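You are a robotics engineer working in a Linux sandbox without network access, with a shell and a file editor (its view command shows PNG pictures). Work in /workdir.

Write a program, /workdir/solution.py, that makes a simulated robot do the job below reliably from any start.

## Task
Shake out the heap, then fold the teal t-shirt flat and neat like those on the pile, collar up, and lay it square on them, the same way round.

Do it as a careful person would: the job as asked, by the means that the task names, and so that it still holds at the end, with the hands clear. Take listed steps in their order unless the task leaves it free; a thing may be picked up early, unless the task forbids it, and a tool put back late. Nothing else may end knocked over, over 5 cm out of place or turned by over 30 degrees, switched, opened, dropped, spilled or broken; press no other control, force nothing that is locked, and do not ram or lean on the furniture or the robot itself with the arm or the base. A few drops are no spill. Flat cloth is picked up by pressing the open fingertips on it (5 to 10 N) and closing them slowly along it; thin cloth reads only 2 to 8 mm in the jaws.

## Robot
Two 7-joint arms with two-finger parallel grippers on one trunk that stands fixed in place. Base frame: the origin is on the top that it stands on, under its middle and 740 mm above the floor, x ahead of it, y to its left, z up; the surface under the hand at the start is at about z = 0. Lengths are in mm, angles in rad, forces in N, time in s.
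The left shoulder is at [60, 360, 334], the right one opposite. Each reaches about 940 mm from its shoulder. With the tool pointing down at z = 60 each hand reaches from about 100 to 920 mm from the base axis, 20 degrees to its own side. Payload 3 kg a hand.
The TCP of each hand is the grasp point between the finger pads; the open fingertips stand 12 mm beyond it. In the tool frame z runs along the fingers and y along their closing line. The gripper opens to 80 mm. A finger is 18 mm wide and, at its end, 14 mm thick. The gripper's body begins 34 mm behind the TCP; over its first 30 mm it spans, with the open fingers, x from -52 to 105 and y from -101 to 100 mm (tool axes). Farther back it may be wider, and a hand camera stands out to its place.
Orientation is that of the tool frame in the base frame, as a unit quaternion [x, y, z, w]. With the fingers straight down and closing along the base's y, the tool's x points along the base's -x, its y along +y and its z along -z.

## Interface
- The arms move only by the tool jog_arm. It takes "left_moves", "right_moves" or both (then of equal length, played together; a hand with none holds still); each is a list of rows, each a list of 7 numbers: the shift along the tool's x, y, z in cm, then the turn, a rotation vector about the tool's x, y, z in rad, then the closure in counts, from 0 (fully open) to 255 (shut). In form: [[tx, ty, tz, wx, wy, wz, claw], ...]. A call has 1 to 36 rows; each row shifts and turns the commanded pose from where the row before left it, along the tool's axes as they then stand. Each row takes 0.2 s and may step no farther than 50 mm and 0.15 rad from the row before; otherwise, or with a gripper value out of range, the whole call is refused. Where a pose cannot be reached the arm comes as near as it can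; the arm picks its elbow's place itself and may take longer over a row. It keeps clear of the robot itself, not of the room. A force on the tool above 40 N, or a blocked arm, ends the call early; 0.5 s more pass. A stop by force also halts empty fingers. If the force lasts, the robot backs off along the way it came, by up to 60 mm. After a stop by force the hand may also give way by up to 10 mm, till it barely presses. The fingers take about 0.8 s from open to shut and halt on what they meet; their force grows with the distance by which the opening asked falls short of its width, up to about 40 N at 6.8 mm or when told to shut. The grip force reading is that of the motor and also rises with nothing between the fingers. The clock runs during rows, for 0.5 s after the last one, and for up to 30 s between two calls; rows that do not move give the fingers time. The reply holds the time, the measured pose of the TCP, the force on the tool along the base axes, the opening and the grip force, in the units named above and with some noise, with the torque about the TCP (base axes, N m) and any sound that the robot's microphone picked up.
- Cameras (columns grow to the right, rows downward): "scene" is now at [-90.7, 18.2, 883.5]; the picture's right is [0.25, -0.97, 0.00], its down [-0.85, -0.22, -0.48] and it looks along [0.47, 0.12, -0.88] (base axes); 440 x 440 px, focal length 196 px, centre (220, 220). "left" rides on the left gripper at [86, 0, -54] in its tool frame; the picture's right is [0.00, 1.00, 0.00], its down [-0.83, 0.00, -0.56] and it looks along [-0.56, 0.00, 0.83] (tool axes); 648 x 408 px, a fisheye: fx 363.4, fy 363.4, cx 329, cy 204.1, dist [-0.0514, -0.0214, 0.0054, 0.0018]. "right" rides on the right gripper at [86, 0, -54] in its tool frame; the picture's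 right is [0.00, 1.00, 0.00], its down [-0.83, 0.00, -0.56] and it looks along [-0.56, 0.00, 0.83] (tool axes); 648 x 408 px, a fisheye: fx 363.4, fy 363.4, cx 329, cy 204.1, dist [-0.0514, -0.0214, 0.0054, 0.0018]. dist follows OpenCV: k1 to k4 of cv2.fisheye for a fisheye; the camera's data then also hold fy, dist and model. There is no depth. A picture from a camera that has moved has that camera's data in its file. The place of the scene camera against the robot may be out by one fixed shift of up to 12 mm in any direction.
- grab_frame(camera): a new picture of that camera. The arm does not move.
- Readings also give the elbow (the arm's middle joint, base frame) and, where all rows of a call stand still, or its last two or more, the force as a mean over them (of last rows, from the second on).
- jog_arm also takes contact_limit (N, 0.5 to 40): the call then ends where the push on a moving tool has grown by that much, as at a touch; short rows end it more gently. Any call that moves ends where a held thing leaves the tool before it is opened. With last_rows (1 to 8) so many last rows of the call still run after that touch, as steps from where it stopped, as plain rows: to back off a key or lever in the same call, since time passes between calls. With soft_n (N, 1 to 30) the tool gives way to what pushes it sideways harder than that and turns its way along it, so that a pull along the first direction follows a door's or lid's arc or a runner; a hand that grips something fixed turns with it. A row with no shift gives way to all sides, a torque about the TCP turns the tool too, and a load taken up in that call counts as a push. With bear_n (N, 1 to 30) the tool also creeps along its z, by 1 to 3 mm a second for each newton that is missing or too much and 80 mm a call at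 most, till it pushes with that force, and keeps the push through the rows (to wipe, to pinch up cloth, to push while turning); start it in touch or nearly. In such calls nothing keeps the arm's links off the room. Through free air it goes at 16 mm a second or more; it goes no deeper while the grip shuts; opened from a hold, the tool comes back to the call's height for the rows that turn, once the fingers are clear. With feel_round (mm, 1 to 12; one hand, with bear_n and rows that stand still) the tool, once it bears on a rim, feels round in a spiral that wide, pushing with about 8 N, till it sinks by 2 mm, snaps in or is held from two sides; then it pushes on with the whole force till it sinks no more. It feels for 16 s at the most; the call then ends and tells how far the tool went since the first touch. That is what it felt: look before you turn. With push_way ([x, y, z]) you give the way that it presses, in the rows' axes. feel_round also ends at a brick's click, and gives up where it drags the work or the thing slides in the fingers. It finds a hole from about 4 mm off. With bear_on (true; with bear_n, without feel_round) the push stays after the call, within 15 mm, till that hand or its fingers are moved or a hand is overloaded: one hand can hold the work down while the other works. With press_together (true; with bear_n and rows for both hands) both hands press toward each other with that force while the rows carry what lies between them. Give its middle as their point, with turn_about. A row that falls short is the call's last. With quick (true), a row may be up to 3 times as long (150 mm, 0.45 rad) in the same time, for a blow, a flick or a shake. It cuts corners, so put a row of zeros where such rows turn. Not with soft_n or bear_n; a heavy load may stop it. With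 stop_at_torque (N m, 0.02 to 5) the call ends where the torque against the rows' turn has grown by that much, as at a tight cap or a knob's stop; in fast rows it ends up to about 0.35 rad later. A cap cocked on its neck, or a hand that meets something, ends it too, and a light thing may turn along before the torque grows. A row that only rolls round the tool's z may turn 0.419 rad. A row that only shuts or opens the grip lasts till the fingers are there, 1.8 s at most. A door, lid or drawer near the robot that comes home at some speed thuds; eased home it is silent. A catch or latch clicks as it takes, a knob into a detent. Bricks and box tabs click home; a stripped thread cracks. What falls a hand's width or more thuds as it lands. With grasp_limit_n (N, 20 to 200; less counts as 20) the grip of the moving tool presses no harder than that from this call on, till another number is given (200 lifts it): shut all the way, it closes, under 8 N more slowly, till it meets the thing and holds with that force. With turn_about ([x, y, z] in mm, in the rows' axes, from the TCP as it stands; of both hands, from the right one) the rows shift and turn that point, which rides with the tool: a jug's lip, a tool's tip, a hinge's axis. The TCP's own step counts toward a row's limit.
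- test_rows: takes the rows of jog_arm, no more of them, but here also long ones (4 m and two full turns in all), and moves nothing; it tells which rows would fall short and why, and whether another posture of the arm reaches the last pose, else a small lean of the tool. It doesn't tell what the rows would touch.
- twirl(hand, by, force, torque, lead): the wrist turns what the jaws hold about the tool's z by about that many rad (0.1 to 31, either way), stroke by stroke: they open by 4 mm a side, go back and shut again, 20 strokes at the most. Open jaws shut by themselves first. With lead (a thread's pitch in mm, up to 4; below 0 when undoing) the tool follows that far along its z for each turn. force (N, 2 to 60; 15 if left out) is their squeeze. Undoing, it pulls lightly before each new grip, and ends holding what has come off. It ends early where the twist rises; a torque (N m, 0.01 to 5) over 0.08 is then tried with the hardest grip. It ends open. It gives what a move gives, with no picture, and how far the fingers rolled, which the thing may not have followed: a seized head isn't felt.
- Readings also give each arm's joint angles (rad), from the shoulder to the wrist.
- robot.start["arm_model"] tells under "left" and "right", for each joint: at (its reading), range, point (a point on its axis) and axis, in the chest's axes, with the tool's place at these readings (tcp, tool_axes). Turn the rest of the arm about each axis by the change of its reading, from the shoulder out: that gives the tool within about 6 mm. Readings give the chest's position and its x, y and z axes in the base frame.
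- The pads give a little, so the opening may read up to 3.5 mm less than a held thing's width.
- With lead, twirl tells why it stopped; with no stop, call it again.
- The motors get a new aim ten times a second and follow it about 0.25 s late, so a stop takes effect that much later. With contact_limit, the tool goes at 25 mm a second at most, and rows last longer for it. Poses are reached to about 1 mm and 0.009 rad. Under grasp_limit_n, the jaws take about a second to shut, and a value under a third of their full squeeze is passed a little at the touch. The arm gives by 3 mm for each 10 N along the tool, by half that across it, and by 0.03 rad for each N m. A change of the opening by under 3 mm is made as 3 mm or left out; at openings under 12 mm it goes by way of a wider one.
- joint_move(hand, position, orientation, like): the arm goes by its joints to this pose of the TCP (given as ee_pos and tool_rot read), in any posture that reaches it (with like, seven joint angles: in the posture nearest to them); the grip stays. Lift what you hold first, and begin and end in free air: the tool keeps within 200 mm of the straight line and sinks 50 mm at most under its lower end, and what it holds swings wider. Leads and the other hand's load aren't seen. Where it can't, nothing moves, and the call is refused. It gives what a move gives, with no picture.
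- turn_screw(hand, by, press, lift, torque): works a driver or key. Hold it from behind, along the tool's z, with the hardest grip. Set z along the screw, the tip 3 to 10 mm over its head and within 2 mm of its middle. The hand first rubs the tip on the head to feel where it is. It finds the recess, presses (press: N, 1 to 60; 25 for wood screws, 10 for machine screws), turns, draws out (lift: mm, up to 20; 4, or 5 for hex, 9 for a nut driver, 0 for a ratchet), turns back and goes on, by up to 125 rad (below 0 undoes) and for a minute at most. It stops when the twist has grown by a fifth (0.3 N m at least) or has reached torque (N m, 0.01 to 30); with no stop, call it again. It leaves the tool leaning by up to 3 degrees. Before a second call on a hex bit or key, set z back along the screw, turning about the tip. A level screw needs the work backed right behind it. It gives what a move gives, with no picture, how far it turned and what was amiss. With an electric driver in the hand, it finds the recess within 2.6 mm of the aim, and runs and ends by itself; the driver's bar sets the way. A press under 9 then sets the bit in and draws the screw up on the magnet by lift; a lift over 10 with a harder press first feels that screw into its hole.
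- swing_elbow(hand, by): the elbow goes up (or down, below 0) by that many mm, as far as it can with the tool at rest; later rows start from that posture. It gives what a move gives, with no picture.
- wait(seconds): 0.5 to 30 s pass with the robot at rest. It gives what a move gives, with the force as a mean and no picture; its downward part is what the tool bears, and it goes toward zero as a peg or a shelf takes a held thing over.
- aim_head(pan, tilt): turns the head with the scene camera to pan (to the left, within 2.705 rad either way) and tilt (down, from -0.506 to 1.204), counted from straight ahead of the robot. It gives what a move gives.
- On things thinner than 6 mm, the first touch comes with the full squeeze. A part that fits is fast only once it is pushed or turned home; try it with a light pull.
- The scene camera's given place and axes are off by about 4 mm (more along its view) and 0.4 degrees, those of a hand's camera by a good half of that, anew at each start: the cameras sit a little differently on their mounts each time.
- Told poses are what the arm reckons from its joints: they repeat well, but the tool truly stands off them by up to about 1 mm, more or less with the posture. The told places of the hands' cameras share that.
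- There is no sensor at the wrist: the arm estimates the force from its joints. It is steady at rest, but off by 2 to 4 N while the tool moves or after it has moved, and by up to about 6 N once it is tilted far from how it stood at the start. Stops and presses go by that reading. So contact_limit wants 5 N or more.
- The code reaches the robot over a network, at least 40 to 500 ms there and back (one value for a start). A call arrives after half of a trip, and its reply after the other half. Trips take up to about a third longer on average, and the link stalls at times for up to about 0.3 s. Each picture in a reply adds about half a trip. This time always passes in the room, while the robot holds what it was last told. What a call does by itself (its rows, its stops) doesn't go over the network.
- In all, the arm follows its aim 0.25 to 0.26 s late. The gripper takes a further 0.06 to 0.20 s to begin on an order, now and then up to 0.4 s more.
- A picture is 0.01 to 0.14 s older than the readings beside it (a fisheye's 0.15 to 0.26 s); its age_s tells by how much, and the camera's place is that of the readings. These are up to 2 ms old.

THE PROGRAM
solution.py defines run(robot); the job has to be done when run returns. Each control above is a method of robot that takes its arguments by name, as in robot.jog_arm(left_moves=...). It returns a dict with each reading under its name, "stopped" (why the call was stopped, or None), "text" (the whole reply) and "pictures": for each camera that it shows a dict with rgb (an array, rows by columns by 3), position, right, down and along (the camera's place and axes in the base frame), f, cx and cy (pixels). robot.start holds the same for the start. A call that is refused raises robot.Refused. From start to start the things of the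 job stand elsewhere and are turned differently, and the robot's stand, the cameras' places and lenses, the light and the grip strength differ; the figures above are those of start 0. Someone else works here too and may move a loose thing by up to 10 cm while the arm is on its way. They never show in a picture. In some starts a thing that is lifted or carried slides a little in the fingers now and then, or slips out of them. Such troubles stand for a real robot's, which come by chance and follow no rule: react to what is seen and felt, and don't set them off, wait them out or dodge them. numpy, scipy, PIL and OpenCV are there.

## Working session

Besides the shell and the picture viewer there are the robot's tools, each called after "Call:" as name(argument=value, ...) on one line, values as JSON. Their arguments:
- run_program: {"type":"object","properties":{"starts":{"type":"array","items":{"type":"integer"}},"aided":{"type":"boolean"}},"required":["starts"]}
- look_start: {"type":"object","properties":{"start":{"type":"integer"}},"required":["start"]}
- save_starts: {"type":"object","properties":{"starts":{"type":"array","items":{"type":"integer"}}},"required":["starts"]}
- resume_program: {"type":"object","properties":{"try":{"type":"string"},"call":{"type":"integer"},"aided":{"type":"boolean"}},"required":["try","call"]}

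Start 0 reads:
time: 0.0
left_ee_pos: [475.5, 430.1, 298.5]
left_tool_rot: [0.0, 1.0, 0.0, 0.0]
left_force: [0.0, 0.0, 0.0]
left_torque: [0.0, 0.0, 0.0]
left_width: 79.9
left_grip_force: 0.0
left_joint angles: [-0.183, -0.342, 0.016, 2.527, 0.007, 0.956, -0.173]
left_elbow: [33.1, 353.6, 658.9]
right_ee_pos: [554.0, -80.0, 348.1]
right_tool_rot: [0.001, 1.0, 0.0, 0.0]
right_force: [0.0, 0.0, 0.0]
right_torque: [0.0, 0.0, 0.0]
right_width: 79.9
right_grip_force: 0.0
right_joint angles: [0.429, 0.049, 0.087, 1.967, -0.005, 1.126, 0.52]
right_elbow: [146.0, -313.0, 646.0]
chest position: [-0.1, -0.1, 334.1]
chest axes: [[1.0, -0.0002, 0.0], [0.0002, 1.0, 0.0], [0.0, 0.0, 1.0]]
head pan, tilt: [0.257, 1.068]
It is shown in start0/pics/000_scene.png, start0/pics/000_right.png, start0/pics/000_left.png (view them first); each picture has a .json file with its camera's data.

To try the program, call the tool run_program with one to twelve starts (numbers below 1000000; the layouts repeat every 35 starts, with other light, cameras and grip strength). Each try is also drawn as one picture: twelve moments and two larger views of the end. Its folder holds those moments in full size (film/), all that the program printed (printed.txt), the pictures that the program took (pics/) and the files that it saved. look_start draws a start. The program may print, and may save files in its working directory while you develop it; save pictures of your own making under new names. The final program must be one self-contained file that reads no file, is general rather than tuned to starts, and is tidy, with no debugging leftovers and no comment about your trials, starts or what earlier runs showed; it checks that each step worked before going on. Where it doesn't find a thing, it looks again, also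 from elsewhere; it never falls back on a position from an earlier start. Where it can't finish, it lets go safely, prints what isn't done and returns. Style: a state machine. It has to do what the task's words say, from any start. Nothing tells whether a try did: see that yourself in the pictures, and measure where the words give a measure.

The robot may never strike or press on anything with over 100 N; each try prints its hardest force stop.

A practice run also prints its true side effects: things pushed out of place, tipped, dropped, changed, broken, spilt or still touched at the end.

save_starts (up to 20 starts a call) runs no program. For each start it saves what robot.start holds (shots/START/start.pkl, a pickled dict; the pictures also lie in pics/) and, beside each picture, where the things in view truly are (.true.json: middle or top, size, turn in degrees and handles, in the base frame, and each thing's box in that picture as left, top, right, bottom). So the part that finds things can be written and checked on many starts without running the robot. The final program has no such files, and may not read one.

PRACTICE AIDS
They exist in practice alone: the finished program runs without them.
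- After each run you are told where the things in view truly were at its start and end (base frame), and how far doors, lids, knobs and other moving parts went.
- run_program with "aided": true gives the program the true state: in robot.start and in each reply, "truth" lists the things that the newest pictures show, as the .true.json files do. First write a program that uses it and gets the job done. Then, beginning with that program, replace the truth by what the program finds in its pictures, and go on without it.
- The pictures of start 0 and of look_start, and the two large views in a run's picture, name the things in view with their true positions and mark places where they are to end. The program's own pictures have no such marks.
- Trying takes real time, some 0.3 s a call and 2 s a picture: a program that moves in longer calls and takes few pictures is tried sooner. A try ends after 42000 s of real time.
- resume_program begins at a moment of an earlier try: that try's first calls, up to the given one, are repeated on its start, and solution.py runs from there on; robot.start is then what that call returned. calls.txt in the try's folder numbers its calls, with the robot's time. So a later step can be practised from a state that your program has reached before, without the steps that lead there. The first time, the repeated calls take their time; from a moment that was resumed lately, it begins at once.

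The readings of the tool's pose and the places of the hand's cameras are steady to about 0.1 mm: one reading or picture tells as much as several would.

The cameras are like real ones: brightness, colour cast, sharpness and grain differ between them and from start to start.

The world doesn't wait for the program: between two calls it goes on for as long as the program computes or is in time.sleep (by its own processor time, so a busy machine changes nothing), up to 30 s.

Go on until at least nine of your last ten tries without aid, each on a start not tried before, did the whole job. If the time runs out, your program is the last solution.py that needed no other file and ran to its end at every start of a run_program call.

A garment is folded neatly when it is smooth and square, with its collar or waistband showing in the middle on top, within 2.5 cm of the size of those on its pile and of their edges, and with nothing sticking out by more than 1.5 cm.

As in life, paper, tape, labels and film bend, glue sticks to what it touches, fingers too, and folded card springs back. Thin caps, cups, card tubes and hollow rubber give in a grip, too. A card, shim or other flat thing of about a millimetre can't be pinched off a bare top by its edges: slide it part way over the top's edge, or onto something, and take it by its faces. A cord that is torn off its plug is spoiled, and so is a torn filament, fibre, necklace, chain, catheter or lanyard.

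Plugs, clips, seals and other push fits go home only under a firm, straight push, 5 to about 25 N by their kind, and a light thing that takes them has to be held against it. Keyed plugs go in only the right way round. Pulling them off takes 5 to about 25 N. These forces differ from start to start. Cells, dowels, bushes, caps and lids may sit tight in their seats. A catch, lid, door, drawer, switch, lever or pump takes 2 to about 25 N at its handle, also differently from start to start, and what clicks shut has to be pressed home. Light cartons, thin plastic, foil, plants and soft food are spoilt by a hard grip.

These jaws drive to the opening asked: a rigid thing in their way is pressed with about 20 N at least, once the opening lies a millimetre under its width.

```bash
cd /workdir; ls -laR . | head -50; cat start0/pics/*.json; nproc; free -g; python3 -V; pip list 2>/dev/null
```

```text
.:
total 16
drwxr-xr-x  4 agent agent 4096 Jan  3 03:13 .
drwxr-xr-x 22 root  root  4096 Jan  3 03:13 ..
drwxr-xr-x  2 agent agent 4096 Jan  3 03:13 pics
drwxr-xr-x  3 agent agent 4096 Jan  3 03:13 start0

./pics:
total 8
drwxr-xr-x 2 agent agent 4096 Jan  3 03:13 .
drwxr-xr-x 4 agent agent 4096 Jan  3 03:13 ..

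./start0:
total 12
drwxr-xr-x 3 agent agent 4096 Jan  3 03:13 .
drwxr-xr-x 4 agent agent 4096 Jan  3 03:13 ..
drwxr-xr-x 2 agent agent 4096 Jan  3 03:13 pics

./start0/pics:
total 1024
drwxr-xr-x 2 agent agent   4096 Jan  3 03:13 .
drwxr-xr-x 3 agent agent   4096 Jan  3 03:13 ..
-rw-r--r-- 1 agent agent    267 Jan  1  1970 000_left.json
-rw-r--r-- 1 agent agent 296375 Jan  1  1970 000_left.png
-rw-r--r-- 1 agent agent    270 Jan  1  1970 000_right.json
-rw-r--r-- 1 agent agent 375424 Jan  1  1970 000_right.png
-rw-r--r-- 1 agent agent    194 Jan  1  1970 000_scene.json
-rw-r--r-- 1 agent agent 350241 Jan  1  1970 000_scene.png
{"position": [389.6, 429.9, 353.8], "right": [-0.0004, 1.0, -0.0], "down": [0.8271, 0.0003, 0.5622], "along": [0.5622, 0.0002, -0.8271], "f": 363.4, "cx": 329.0, "cy": 204.1, "fy": 363.4, "dist": [-0.0514, -0.0214, 0.0054, 0.0018], "model": "fisheye", "age_s": 0.156}{"position": [468.2, -80.1, 402.1], "right": [0.0003, 1.0, -0.0006], "down": [0.8274, 0.0001, 0.5616], "along": [0.5616, -0.0006, -0.8274], "f": 363.4, "cx": 329.0, "cy": 204.1, "fy": 363.4, "dist": [-0.0514, -0.0214, 0.0054, 0.0018], "model": "fisheye", "age_s": 0.222}{"position": [-90.7, 18.2, 883.5], "right": [0.2539, -0.9672, 0.0], "down": [-0.8476, -0.2225, -0.4817], "along": [0.4659, 0.1223, -0.8763], "f": 196.1, "cx": 220.0, "cy": 220.0, "age_s": 0.048}2
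               total        used        free      shared  buff/cache   available
Mem:               3           0           3           0           0           3
Swap:              0           0           0
Python 3.13.15
```

View /workdir/start0/pics/000_scene.png

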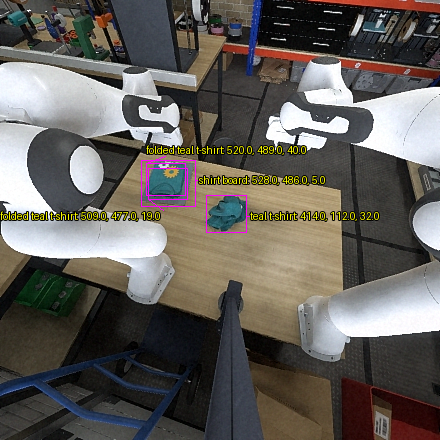

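View /workdir/start0/pics/000_right.png

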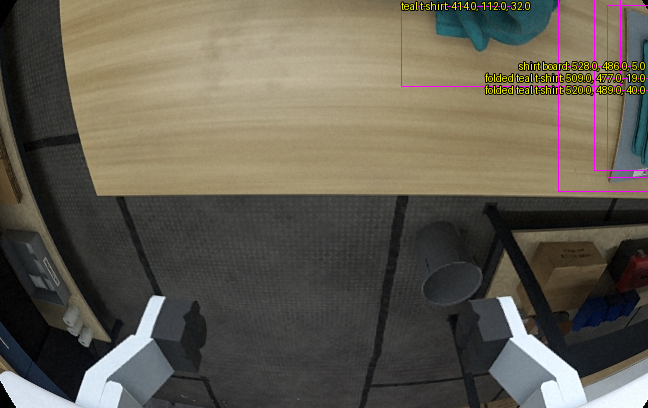

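View /workdir/start0/pics/000_left.png

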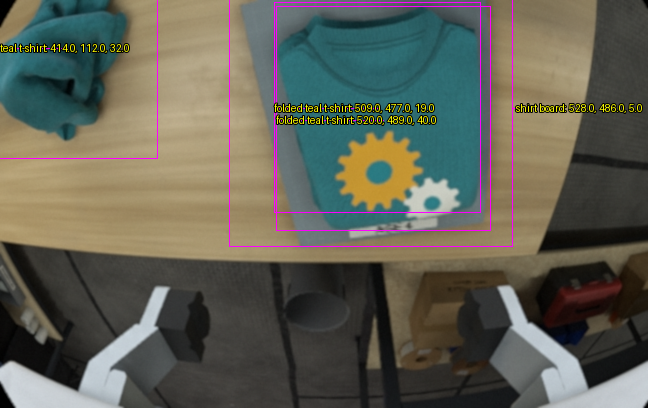

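Call:
save_starts(starts=[0,1,2,3,4,5,6,7,8,9,10,11,12,13,14,15,16,17,18,19])

```text
shots/0: start.pkl, pics/000_scene.true.json, pics/000_right.true.json, pics/000_left.true.json
shots/1: start.pkl, pics/000_scene.true.json, pics/000_right.true.json, pics/000_left.true.json
shots/2: start.pkl, pics/000_scene.true.json, pics/000_right.true.json, pics/000_left.true.json
shots/3: start.pkl, pics/000_scene.true.json, pics/000_right.true.json, pics/000_left.true.json
shots/4: start.pkl, pics/000_scene.true.json, pics/000_right.true.json, pics/000_left.true.json
shots/5: start.pkl, pics/000_scene.true.json, pics/000_right.true.json, pics/000_left.true.json
shots/6: start.pkl, pics/000_scene.true.json, pics/000_right.true.json, pics/000_left.true.json
shots/7: start.pkl, pics/000_scene.true.json, pics/000_right.true.json, pics/000_left.true.json
shots/8: start.pkl, pics/000_scene.true.json, pics/000_right.true.json, pics/000_left.true.json
shots/9: start.pkl, pics/000_scene.true.json, pics/000_right.true.json, pics/000_left.true.json
shots/10: start.pkl, pics/000_scene.true.json, pics/000_right.true.json, pics/000_left.true.json
shots/11: start.pkl, pics/000_scene.true.json, pics/000_right.true.json, pics/000_left.true.json
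shots/12: start.pkl, pics/000_scene.true.json, pics/000_right.true.json, pics/000_left.true.json
shots/13: start.pkl, pics/000_scene.true.json, pics/000_right.true.json, pics/000_left.true.json
shots/14: start.pkl, pics/000_scene.true.json, pics/000_right.true.json, pics/000_left.true.json
shots/15: start.pkl, pics/000_scene.true.json, pics/000_right.true.json, pics/000_left.true.json
shots/16: start.pkl, pics/000_scene.true.json, pics/000_right.true.json, pics/000_left.true.json
shots/17: start.pkl, pics/000_scene.true.json, pics/000_right.true.json, pics/000_left.true.json
shots/18: start.pkl, pics/000_scene.true.json, pics/000_right.true.json, pics/000_left.true.json
shots/19: start.pkl, pics/000_scene.true.json, pics/000_right.true.json, pics/000_left.true.json
```

Call:
look_start(start=1)

```text
time: 0.0
left_ee_pos: [544.5, 32.3, 362.9]
left_tool_rot: [0.0, 1.0, 0.0, 0.0]
left_force: [0.0, 0.0, 0.0]
left_torque: [0.0, 0.0, 0.0]
left_width: 80.0
left_grip_force: 0.2
left_joint angles: [0.496, 0.091, 0.103, 1.874, -0.01, 1.176, 0.602]
left_elbow: [153.0, 299.8, 641.0]
right_ee_pos: [456.8, -440.9, 336.2]
right_tool_rot: [0.0, 1.0, 0.001, -0.001]
right_force: [0.0, 0.0, 0.0]
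right_torque: [0.0, 0.0, 0.0]
right_width: 80.0
right_grip_force: 0.0
right_joint angles: [-0.211, -0.436, 0.009, 2.508, 0.005, 1.073, -0.206]
right_elbow: [3.1, -347.0, 655.1]
chest position: [-0.1, 0.1, 334.0]
chest axes: [[1.0, 0.0002, 0.0], [-0.0002, 1.0, 0.0], [0.0, 0.0, 1.0]]
head pan, tilt: [-0.154, 1.091]
pictures: runs/002_start1/pics/000_scene.png, runs/002_start1/pics/000_right.png, runs/002_start1/pics/000_left.png
```

Call:
save_starts(starts=[20,21,22,23,24,25,26,27,28,29,30,31,32,33,34])

```text
shots/20: start.pkl, pics/000_scene.true.json, pics/000_right.true.json, pics/000_left.true.json
shots/21: start.pkl, pics/000_scene.true.json, pics/000_right.true.json, pics/000_left.true.json
shots/22: start.pkl, pics/000_scene.true.json, pics/000_right.true.json, pics/000_left.true.json
shots/23: start.pkl, pics/000_scene.true.json, pics/000_right.true.json, pics/000_left.true.json
shots/24: start.pkl, pics/000_scene.true.json, pics/000_right.true.json, pics/000_left.true.json
shots/25: start.pkl, pics/000_scene.true.json, pics/000_right.true.json, pics/000_left.true.json
shots/26: start.pkl, pics/000_scene.true.json, pics/000_right.true.json, pics/000_left.true.json
shots/27: start.pkl, pics/000_scene.true.json, pics/000_right.true.json, pics/000_left.true.json
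shots/28: start.pkl, pics/000_scene.true.json, pics/000_right.true.json, pics/000_left.true.json
shots/29: start.pkl, pics/000_scene.true.json, pics/000_right.true.json, pics/000_left.true.json
shots/30: start.pkl, pics/000_scene.true.json, pics/000_right.true.json, pics/000_left.true.json
shots/31: start.pkl, pics/000_scene.true.json, pics/000_right.true.json, pics/000_left.true.json
shots/32: start.pkl, pics/000_scene.true.json, pics/000_right.true.json, pics/000_left.true.json
shots/33: start.pkl, pics/000_scene.true.json, pics/000_right.true.json, pics/000_left.true.json
shots/34: start.pkl, pics/000_scene.true.json, pics/000_right.true.json, pics/000_left.true.json
```

```bash
cd /workdir; python3 -c "
import importlib.metadata as m
print(sorted((d.metadata['Name'],d.version) for d in m.distributions()))"
python3 - <<'E'
import json,pickle,numpy as np
from PIL import Image, ImageDraw
W=Image.new('RGB',(440*4,440*3))
for i in range(35):
    t=json.load(open(f'shots/{i}/pics/000_scene.true.json'))['things']
    s=pickle.load(open(f'shots/{i}/start.pkl','rb'))
    print(i,[(x['name'][:8],x['centre'],x.get('yaw'),x.get('size'),x.get('lies_open')) for x in t], s['head pan, tilt'])
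for k in range(3):
    W=Image.new('RGB',(440*4,440*3))
    for j in range(12):
        i=k*12+j
        if i>34: break
        s=pickle.load(open(f'shots/{i}/start.pkl','rb'))
        im=Image.fromarray(s['pictures']['scene']['rgb']); ImageDraw.Draw(im).text((5,5),str(i),fill='red',font_size=24)
        W.paste(im,(440*(j%4),440*(j//4)))
    W.save(f'/tmp/m{k}.png')
E
```

```text
[('PyOpenGL', '3.1.10'), ('absl-py', '2.2.2'), ('etils', '1.12.0'), ('fsspec', '2024.12.0'), ('glfw', '2.10.0'), ('importlib_resources', '6.4.4'), ('mujoco', '3.10.0'), ('numpy', '2.3.5'), ('opencv-python-headless', '4.12.0.88'), ('pillow', '12.3.0'), ('scipy', '1.16.1'), ('typing_extensions', '4.15.0'), ('zipp', '3.21.0')]
0 [('teal t-s', [414.0, 112.0, 32.0], None, None, 0.21), ('folded t', [520.0, 489.0, 40.0], 100.0, [189.0, 229.0, 21.0], None), ('folded t', [509.0, 477.0, 19.0], 98.0, [189.0, 229.0, 21.0], None), ('shirt bo', [528.0, 486.0, 5.0], 99.0, [240.0, 300.0, 9.0], None)] [0.257, 1.068]
1 [('teal t-s', [275.0, -82.0, 32.0], None, None, 0.21), ('folded t', [560.0, 90.0, 40.0], 44.0, [189.0, 229.0, 21.0], None), ('folded t', [552.0, 96.0, 19.0], 41.0, [189.0, 229.0, 21.0], None), ('shirt bo', [561.0, 82.0, 5.0], 42.0, [240.0, 300.0, 9.0], None)] [-0.154, 1.091]
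2 [('teal t-s', [322.0, 14.0, 32.0], None, None, 0.21), ('folded t', [542.0, 146.0, 40.0], 33.0, [189.0, 229.0, 21.0], None), ('folded t', [537.0, 154.0, 19.0], 30.0, [189.0, 229.0, 21.0], None), ('shirt bo', [542.0, 138.0, 5.0], 32.0, [240.0, 300.0, 9.0], None)] [-0.161, 1.127]
3 [('teal t-s', [411.0, -26.0, 32.0], None, None, 0.21), ('folded t', [458.0, 379.0, 40.0], 83.0, [189.0, 229.0, 21.0], None), ('folded t', [448.0, 382.0, 19.0], 81.0, [189.0, 229.0, 21.0], None), ('shirt bo', [465.0, 373.0, 5.0], 82.0, [240.0, 300.0, 9.0], None)] [0.038, 1.033]
4 [('teal t-s', [438.0, -189.0, 32.0], None, None, 0.21), ('folded t', [512.0, 204.0, 40.0], 110.0, [189.0, 229.0, 21.0], None), ('folded t', [504.0, 194.0, 19.0], 107.0, [189.0, 229.0, 21.0], None), ('shirt bo', [520.0, 202.0, 5.0], 108.0, [240.0, 300.0, 9.0], None)] [-0.323, 0.998]
5 [('teal t-s', [373.0, 26.0, 32.0], None, None, 0.21), ('folded t', [435.0, 383.0, 40.0], 103.0, [189.0, 229.0, 21.0], None), ('folded t', [424.0, 371.0, 19.0], 100.0, [189.0, 229.0, 21.0], None), ('shirt bo', [442.0, 380.0, 5.0], 102.0, [240.0, 300.0, 9.0], None)] [0.197, 1.068]
6 [('teal t-s', [415.0, -51.0, 32.0], None, None, 0.21), ('folded t', [432.0, 235.0, 40.0], 81.0, [189.0, 229.0, 21.0], None), ('folded t', [422.0, 239.0, 19.0], 79.0, [189.0, 229.0, 21.0], None), ('shirt bo', [438.0, 230.0, 5.0], 80.0, [240.0, 300.0, 9.0], None)] [-0.274, 1.08]
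7 [('teal t-s', [463.0, 22.0, 32.0], None, None, 0.2), ('folded t', [508.0, 458.0, 40.0], 75.0, [189.0, 229.0, 21.0], None), ('folded t', [498.0, 458.0, 19.0], 72.0, [189.0, 229.0, 21.0], None), ('shirt bo', [513.0, 452.0, 5.0], 74.0, [240.0, 300.0, 9.0], None)] [-0.201, 0.833]
8 [('teal t-s', [350.0, 92.0, 32.0], None, None, 0.2), ('folded t', [384.0, 358.0, 40.0], 82.0, [189.0, 229.0, 21.0], None), ('folded t', [374.0, 362.0, 19.0], 79.0, [189.0, 229.0, 21.0], None), ('shirt bo', [390.0, 353.0, 5.0], 81.0, [240.0, 300.0, 9.0], None)] [-0.01, 1.126]
9 [('teal t-s', [397.0, -38.0, 32.0], None, None, 0.2), ('folded t', [448.0, 287.0, 40.0], 80.0, [189.0, 229.0, 21.0], None), ('folded t', [438.0, 289.0, 19.0], 78.0, [189.0, 229.0, 21.0], None), ('shirt bo', [454.0, 281.0, 5.0], 79.0, [240.0, 300.0, 9.0], None)] [-0.202, 0.944]
10 [('teal t-s', [391.0, -49.0, 32.0], None, None, 0.2), ('folded t', [448.0, 275.0, 40.0], 83.0, [189.0, 229.0, 21.0], None), ('folded t', [438.0, 279.0, 19.0], 80.0, [189.0, 229.0, 21.0], None), ('shirt bo', [454.0, 270.0, 5.0], 81.0, [240.0, 300.0, 9.0], None)] [-0.169, 1.051]
11 [('teal t-s', [233.0, -135.0, 32.0], None, None, 0.2)] [-0.304, 1.166]
12 [('teal t-s', [419.0, 102.0, 32.0], None, None, 0.21), ('folded t', [418.0, 462.0, 40.0], 113.0, [189.0, 229.0, 21.0], None), ('folded t', [410.0, 455.0, 19.0], 111.0, [189.0, 229.0, 21.0], None), ('shirt bo', [426.0, 461.0, 5.0], 112.0, [240.0, 300.0, 9.0], None)] [-0.019, 0.834]
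13 [('teal t-s', [316.0, 87.0, 32.0], None, None, 0.21), ('folded t', [370.0, 406.0, 40.0], 94.0, [189.0, 229.0, 21.0], None), ('folded t', [358.0, 399.0, 19.0], 91.0, [189.0, 229.0, 21.0], None), ('shirt bo', [377.0, 401.0, 5.0], 93.0, [240.0, 300.0, 9.0], None)] [0.246, 1.107]
14 [('teal t-s', [539.0, 118.0, 32.0], None, None, 0.2), ('folded t', [527.0, 481.0, 40.0], 90.0, [189.0, 229.0, 21.0], None), ('folded t', [517.0, 477.0, 19.0], 88.0, [189.0, 229.0, 21.0], None), ('shirt bo', [534.0, 476.0, 5.0], 89.0, [240.0, 300.0, 9.0], None)] [0.237, 0.941]
15 [('teal t-s', [405.0, 55.0, 32.0], None, None, 0.2), ('folded t', [428.0, 483.0, 40.0], 101.0, [189.0, 229.0, 21.0], None), ('folded t', [417.0, 471.0, 19.0], 99.0, [189.0, 229.0, 21.0], None), ('shirt bo', [436.0, 479.0, 5.0], 100.0, [240.0, 300.0, 9.0], None)] [-0.04, 1.108]
16 [('teal t-s', [454.0, -10.0, 32.0], None, None, 0.21), ('folded t', [501.0, 433.0, 40.0], 86.0, [189.0, 229.0, 21.0], None), ('folded t', [491.0, 433.0, 19.0], 84.0, [189.0, 229.0, 21.0], None), ('shirt bo', [508.0, 427.0, 5.0], 85.0, [240.0, 300.0, 9.0], None)] [0.012, 1.063]
17 [('teal t-s', [504.0, 124.0, 32.0], None, None, 0.21), ('folded t', [547.0, 508.0, 40.0], 94.0, [189.0, 229.0, 21.0], None), ('folded t', [535.0, 501.0, 19.0], 91.0, [189.0, 229.0, 21.0], None), ('shirt bo', [554.0, 503.0, 5.0], 92.0, [240.0, 300.0, 9.0], None)] [0.29, 0.794]
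18 [('teal t-s', [404.0, -36.0, 32.0], None, None, 0.21), ('folded t', [435.0, 348.0, 40.0], 96.0, [189.0, 229.0, 21.0], None), ('folded t', [424.0, 339.0, 19.0], 94.0, [189.0, 229.0, 21.0], None), ('shirt bo', [443.0, 344.0, 5.0], 95.0, [240.0, 300.0, 9.0], None)] [0.161, 1.143]
19 [('teal t-s', [377.0, 191.0, 32.0], None, None, 0.2), ('folded t', [474.0, 510.0, 40.0], 93.0, [189.0, 229.0, 21.0], None), ('folded t', [464.0, 505.0, 19.0], 90.0, [189.0, 229.0, 21.0], None), ('shirt bo', [482.0, 505.0, 5.0], 92.0, [240.0, 300.0, 9.0], None)] [0.298, 0.873]
20 [('teal t-s', [499.0, -177.0, 32.0], None, None, 0.21), ('folded t', [545.0, 165.0, 40.0], 94.0, [189.0, 229.0, 21.0], None), ('folded t', [533.0, 158.0, 19.0], 91.0, [189.0, 229.0, 21.0], None), ('shirt bo', [552.0, 160.0, 5.0], 93.0, [240.0, 300.0, 9.0], None)] [-0.232, 0.956]
21 [('teal t-s', [294.0, 10.0, 32.0], None, None, 0.21), ('folded t', [555.0, 192.0, 40.0], 53.0, [189.0, 229.0, 21.0], None), ('folded t', [539.0, 192.0, 19.0], 51.0, [189.0, 229.0, 21.0], None), ('shirt bo', [557.0, 184.0, 5.0], 52.0, [240.0, 300.0, 9.0], None)] [0.152, 1.018]
22 [('teal t-s', [379.0, 192.0, 32.0], None, None, 0.21), ('folded t', [415.0, 493.0, 40.0], 95.0, [189.0, 229.0, 21.0], None), ('folded t', [403.0, 485.0, 19.0], 93.0, [189.0, 229.0, 21.0], None), ('shirt bo', [423.0, 488.0, 5.0], 94.0, [240.0, 300.0, 9.0], None)] [0.326, 1.038]
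23 [('teal t-s', [363.0, 94.0, 32.0], None, None, 0.21), ('folded t', [475.0, 467.0, 40.0], 104.0, [189.0, 229.0, 21.0], None), ('folded t', [465.0, 454.0, 19.0], 102.0, [189.0, 229.0, 21.0], None), ('shirt bo', [483.0, 464.0, 5.0], 103.0, [240.0, 300.0, 9.0], None)] [0.293, 1.087]
24 [('teal t-s', [335.0, 14.0, 32.0], None, None, 0.2), ('folded t', [398.0, 372.0, 40.0], 81.0, [189.0, 229.0, 21.0], None), ('folded t', [389.0, 375.0, 19.0], 78.0, [189.0, 229.0, 21.0], None), ('shirt bo', [404.0, 366.0, 5.0], 79.0, [240.0, 300.0, 9.0], None)] [0.243, 1.021]
25 [('teal t-s', [524.0, 171.0, 32.0], None, None, 0.21), ('folded t', [505.0, 521.0, 40.0], 97.0, [189.0, 229.0, 21.0], None), ('folded t', [493.0, 512.0, 19.0], 94.0, [189.0, 229.0, 21.0], None), ('shirt bo', [512.0, 517.0, 5.0], 96.0, [240.0, 300.0, 9.0], None)] [0.147, 0.949]
26 [('teal t-s', [345.0, -20.0, 32.0], None, None, 0.2), ('folded t', [603.0, 148.0, 40.0], 46.0, [189.0, 229.0, 21.0], None), ('folded t', [593.0, 152.0, 19.0], 44.0, [189.0, 229.0, 21.0], None), ('shirt bo', [604.0, 139.0, 5.0], 45.0, [240.0, 300.0, 9.0], None)] [-0.18, 1.087]
27 [('teal t-s', [276.0, 43.0, 32.0], None, None, 0.2), ('folded t', [539.0, 212.0, 40.0], 48.0, [189.0, 229.0, 21.0], None), ('folded t', [527.0, 216.0, 19.0], 46.0, [189.0, 229.0, 21.0], None), ('shirt bo', [541.0, 204.0, 5.0], 47.0, [240.0, 300.0, 9.0], None)] [0.234, 1.07]
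28 [('teal t-s', [442.0, 86.0, 32.0], None, None, 0.2), ('folded t', [502.0, 412.0, 40.0], 103.0, [189.0, 229.0, 21.0], None), ('folded t', [492.0, 400.0, 19.0], 101.0, [189.0, 229.0, 21.0], None), ('shirt bo', [510.0, 409.0, 5.0], 102.0, [240.0, 300.0, 9.0], None)] [0.091, 1.009]
29 [('teal t-s', [353.0, 198.0, 32.0], None, None, 0.21), ('folded t', [418.0, 494.0, 40.0], 85.0, [189.0, 229.0, 21.0], None), ('folded t', [408.0, 496.0, 19.0], 82.0, [189.0, 229.0, 21.0], None), ('shirt bo', [424.0, 489.0, 5.0], 84.0, [240.0, 300.0, 9.0], None)] [0.408, 1.054]
30 [('teal t-s', [341.0, 103.0, 32.0], None, None, 0.2), ('folded t', [395.0, 525.0, 40.0], 71.0, [189.0, 229.0, 21.0], None), ('folded t', [385.0, 523.0, 19.0], 68.0, [189.0, 229.0, 21.0], None), ('shirt bo', [400.0, 518.0, 5.0], 70.0, [240.0, 300.0, 9.0], None)] [0.344, 1.075]
31 [('teal t-s', [392.0, 18.0, 32.0], None, None, 0.21), ('folded t', [444.0, 311.0, 40.0], 75.0, [189.0, 229.0, 21.0], None), ('folded t', [434.0, 310.0, 19.0], 72.0, [189.0, 229.0, 21.0], None), ('shirt bo', [449.0, 304.0, 5.0], 73.0, [240.0, 300.0, 9.0], None)] [-0.262, 1.025]
32 [('teal t-s', [339.0, 95.0, 32.0], None, None, 0.2), ('folded t', [386.0, 377.0, 40.0], 97.0, [189.0, 229.0, 21.0], None), ('folded t', [374.0, 368.0, 19.0], 94.0, [189.0, 229.0, 21.0], None), ('shirt bo', [393.0, 373.0, 5.0], 96.0, [240.0, 300.0, 9.0], None)] [0.307, 1.044]
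33 [('teal t-s', [370.0, 134.0, 32.0], None, None, 0.2), ('folded t', [430.0, 392.0, 40.0], 82.0, [189.0, 229.0, 21.0], None), ('folded t', [421.0, 396.0, 19.0], 79.0, [189.0, 229.0, 21.0], None), ('shirt bo', [436.0, 387.0, 5.0], 80.0, [240.0, 300.0, 9.0], None)] [0.185, 1.033]
34 [('teal t-s', [414.0, -54.0, 32.0], None, None, 0.2), ('folded t', [443.0, 372.0, 40.0], 114.0, [189.0, 229.0, 21.0], None), ('folded t', [436.0, 365.0, 19.0], 111.0, [189.0, 229.0, 21.0], None), ('shirt bo', [451.0, 370.0, 5.0], 113.0, [240.0, 300.0, 9.0], None)] [-0.239, 0.965]
```

View /tmp/m0.png

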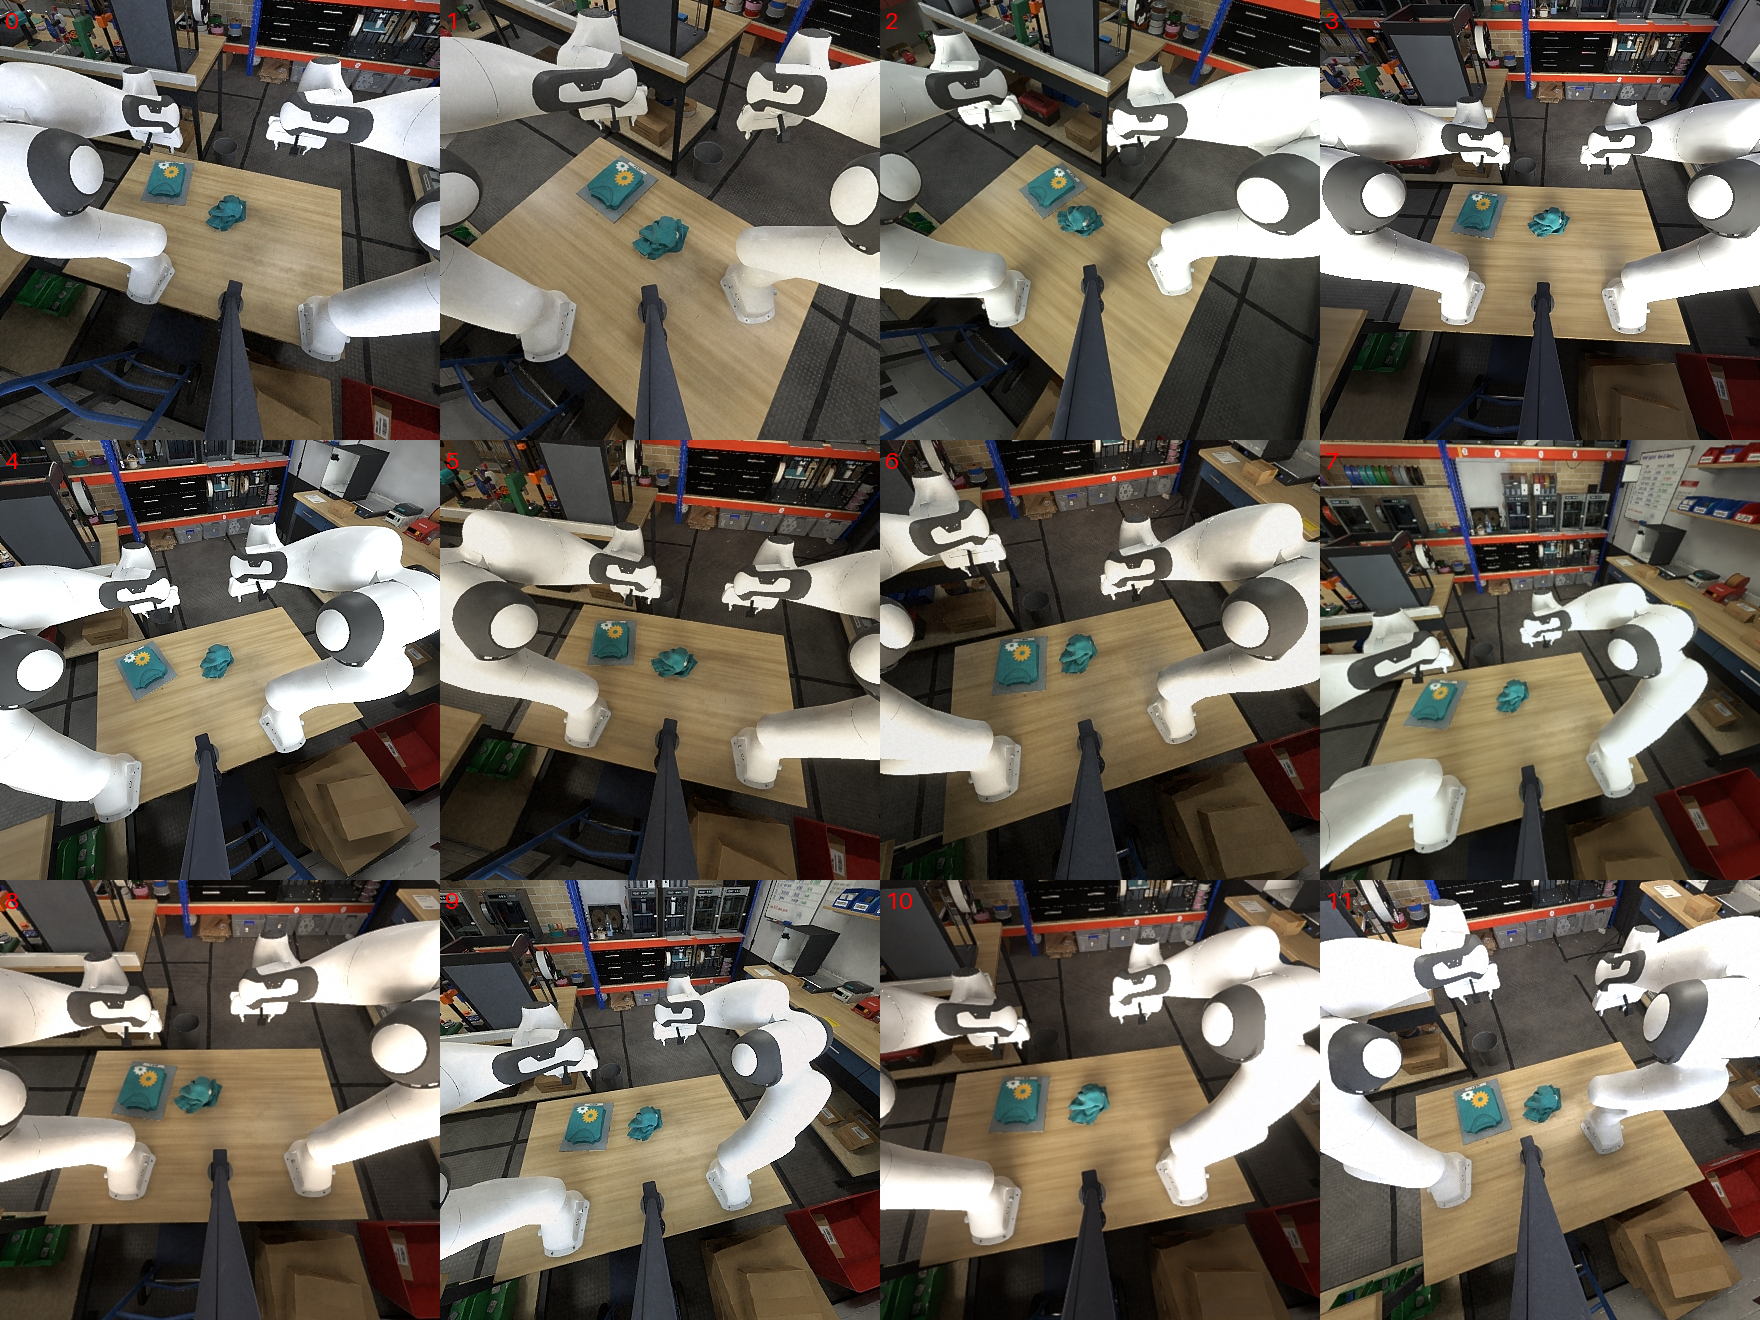

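```bash
cd /workdir; mkdir -p dev; cat > dev/geo.py <<'E'
import numpy as np, cv2
def project(cam,P):
    P=np.asarray(P,float); d=P-np.asarray(cam['position'])
    x=d@np.asarray(cam['right']); y=d@np.asarray(cam['down']); z=d@np.asarray(cam['along'])
    if cam.get('model')=='fisheye':
        r=np.hypot(x,y)+1e-9; t=np.arctan2(r,z); k=cam['dist']
        td=t*(1+k[0]*t**2+k[1]*t**4+k[2]*t**6+k[3]*t**8)
        u=cam['cx']+cam['f']*td*x/r; v=cam['cy']+cam.get('fy',cam['f'])*td*y/r
        bad=t>1.15
    else:
        zz=np.maximum(z,1e-6); u=cam['cx']+cam['f']*x/zz; v=cam['cy']+cam['f']*y/zz; bad=z<=1
    return np.stack([np.where(bad,-1e4,u),np.where(bad,-1e4,v)],-1)
def top(cam,x0=-300,x1=900,y0=-800,y1=800,res=2.0,z=0):
    xs=np.arange(x1,x0,-res); ys=np.arange(y1,y0,-res)
    X,Y=np.meshgrid(xs,ys,indexing='ij')
    uv=project(cam,np.stack([X,Y,np.full_like(X,z)],-1)).astype(np.float32)
    return cv2.remap(cam['rgb'],uv[...,0],uv[...,1],cv2.INTER_CUBIC)
E
python3 - <<'E'
import sys; sys.path.insert(0,'dev')
from geo import *
import pickle
from PIL import Image, ImageDraw
for k in range(2):
    W=Image.new('RGB',(400*5,300*4))
    for j in range(20):
        i=k*20+j
        if i>34: break
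        s=pickle.load(open(f'shots/{i}/start.pkl','rb'))
        im=Image.fromarray(top(s['pictures']['scene'],res=4)); d=ImageDraw.Draw(im); d.text((5,5),str(i),fill='red',font_size=24)
        for y in (360,-360,0):
            x=60 if y else 0
            u,v=(800-y)/4,(900-x)/4; d.ellipse((u-3,v-3,u+3,v+3),fill='red')
        W.paste(im,(400*(j%5),300*(j//5)))
    W.save(f'/tmp/m{k}.png')
E
```

```text
(no output)
```

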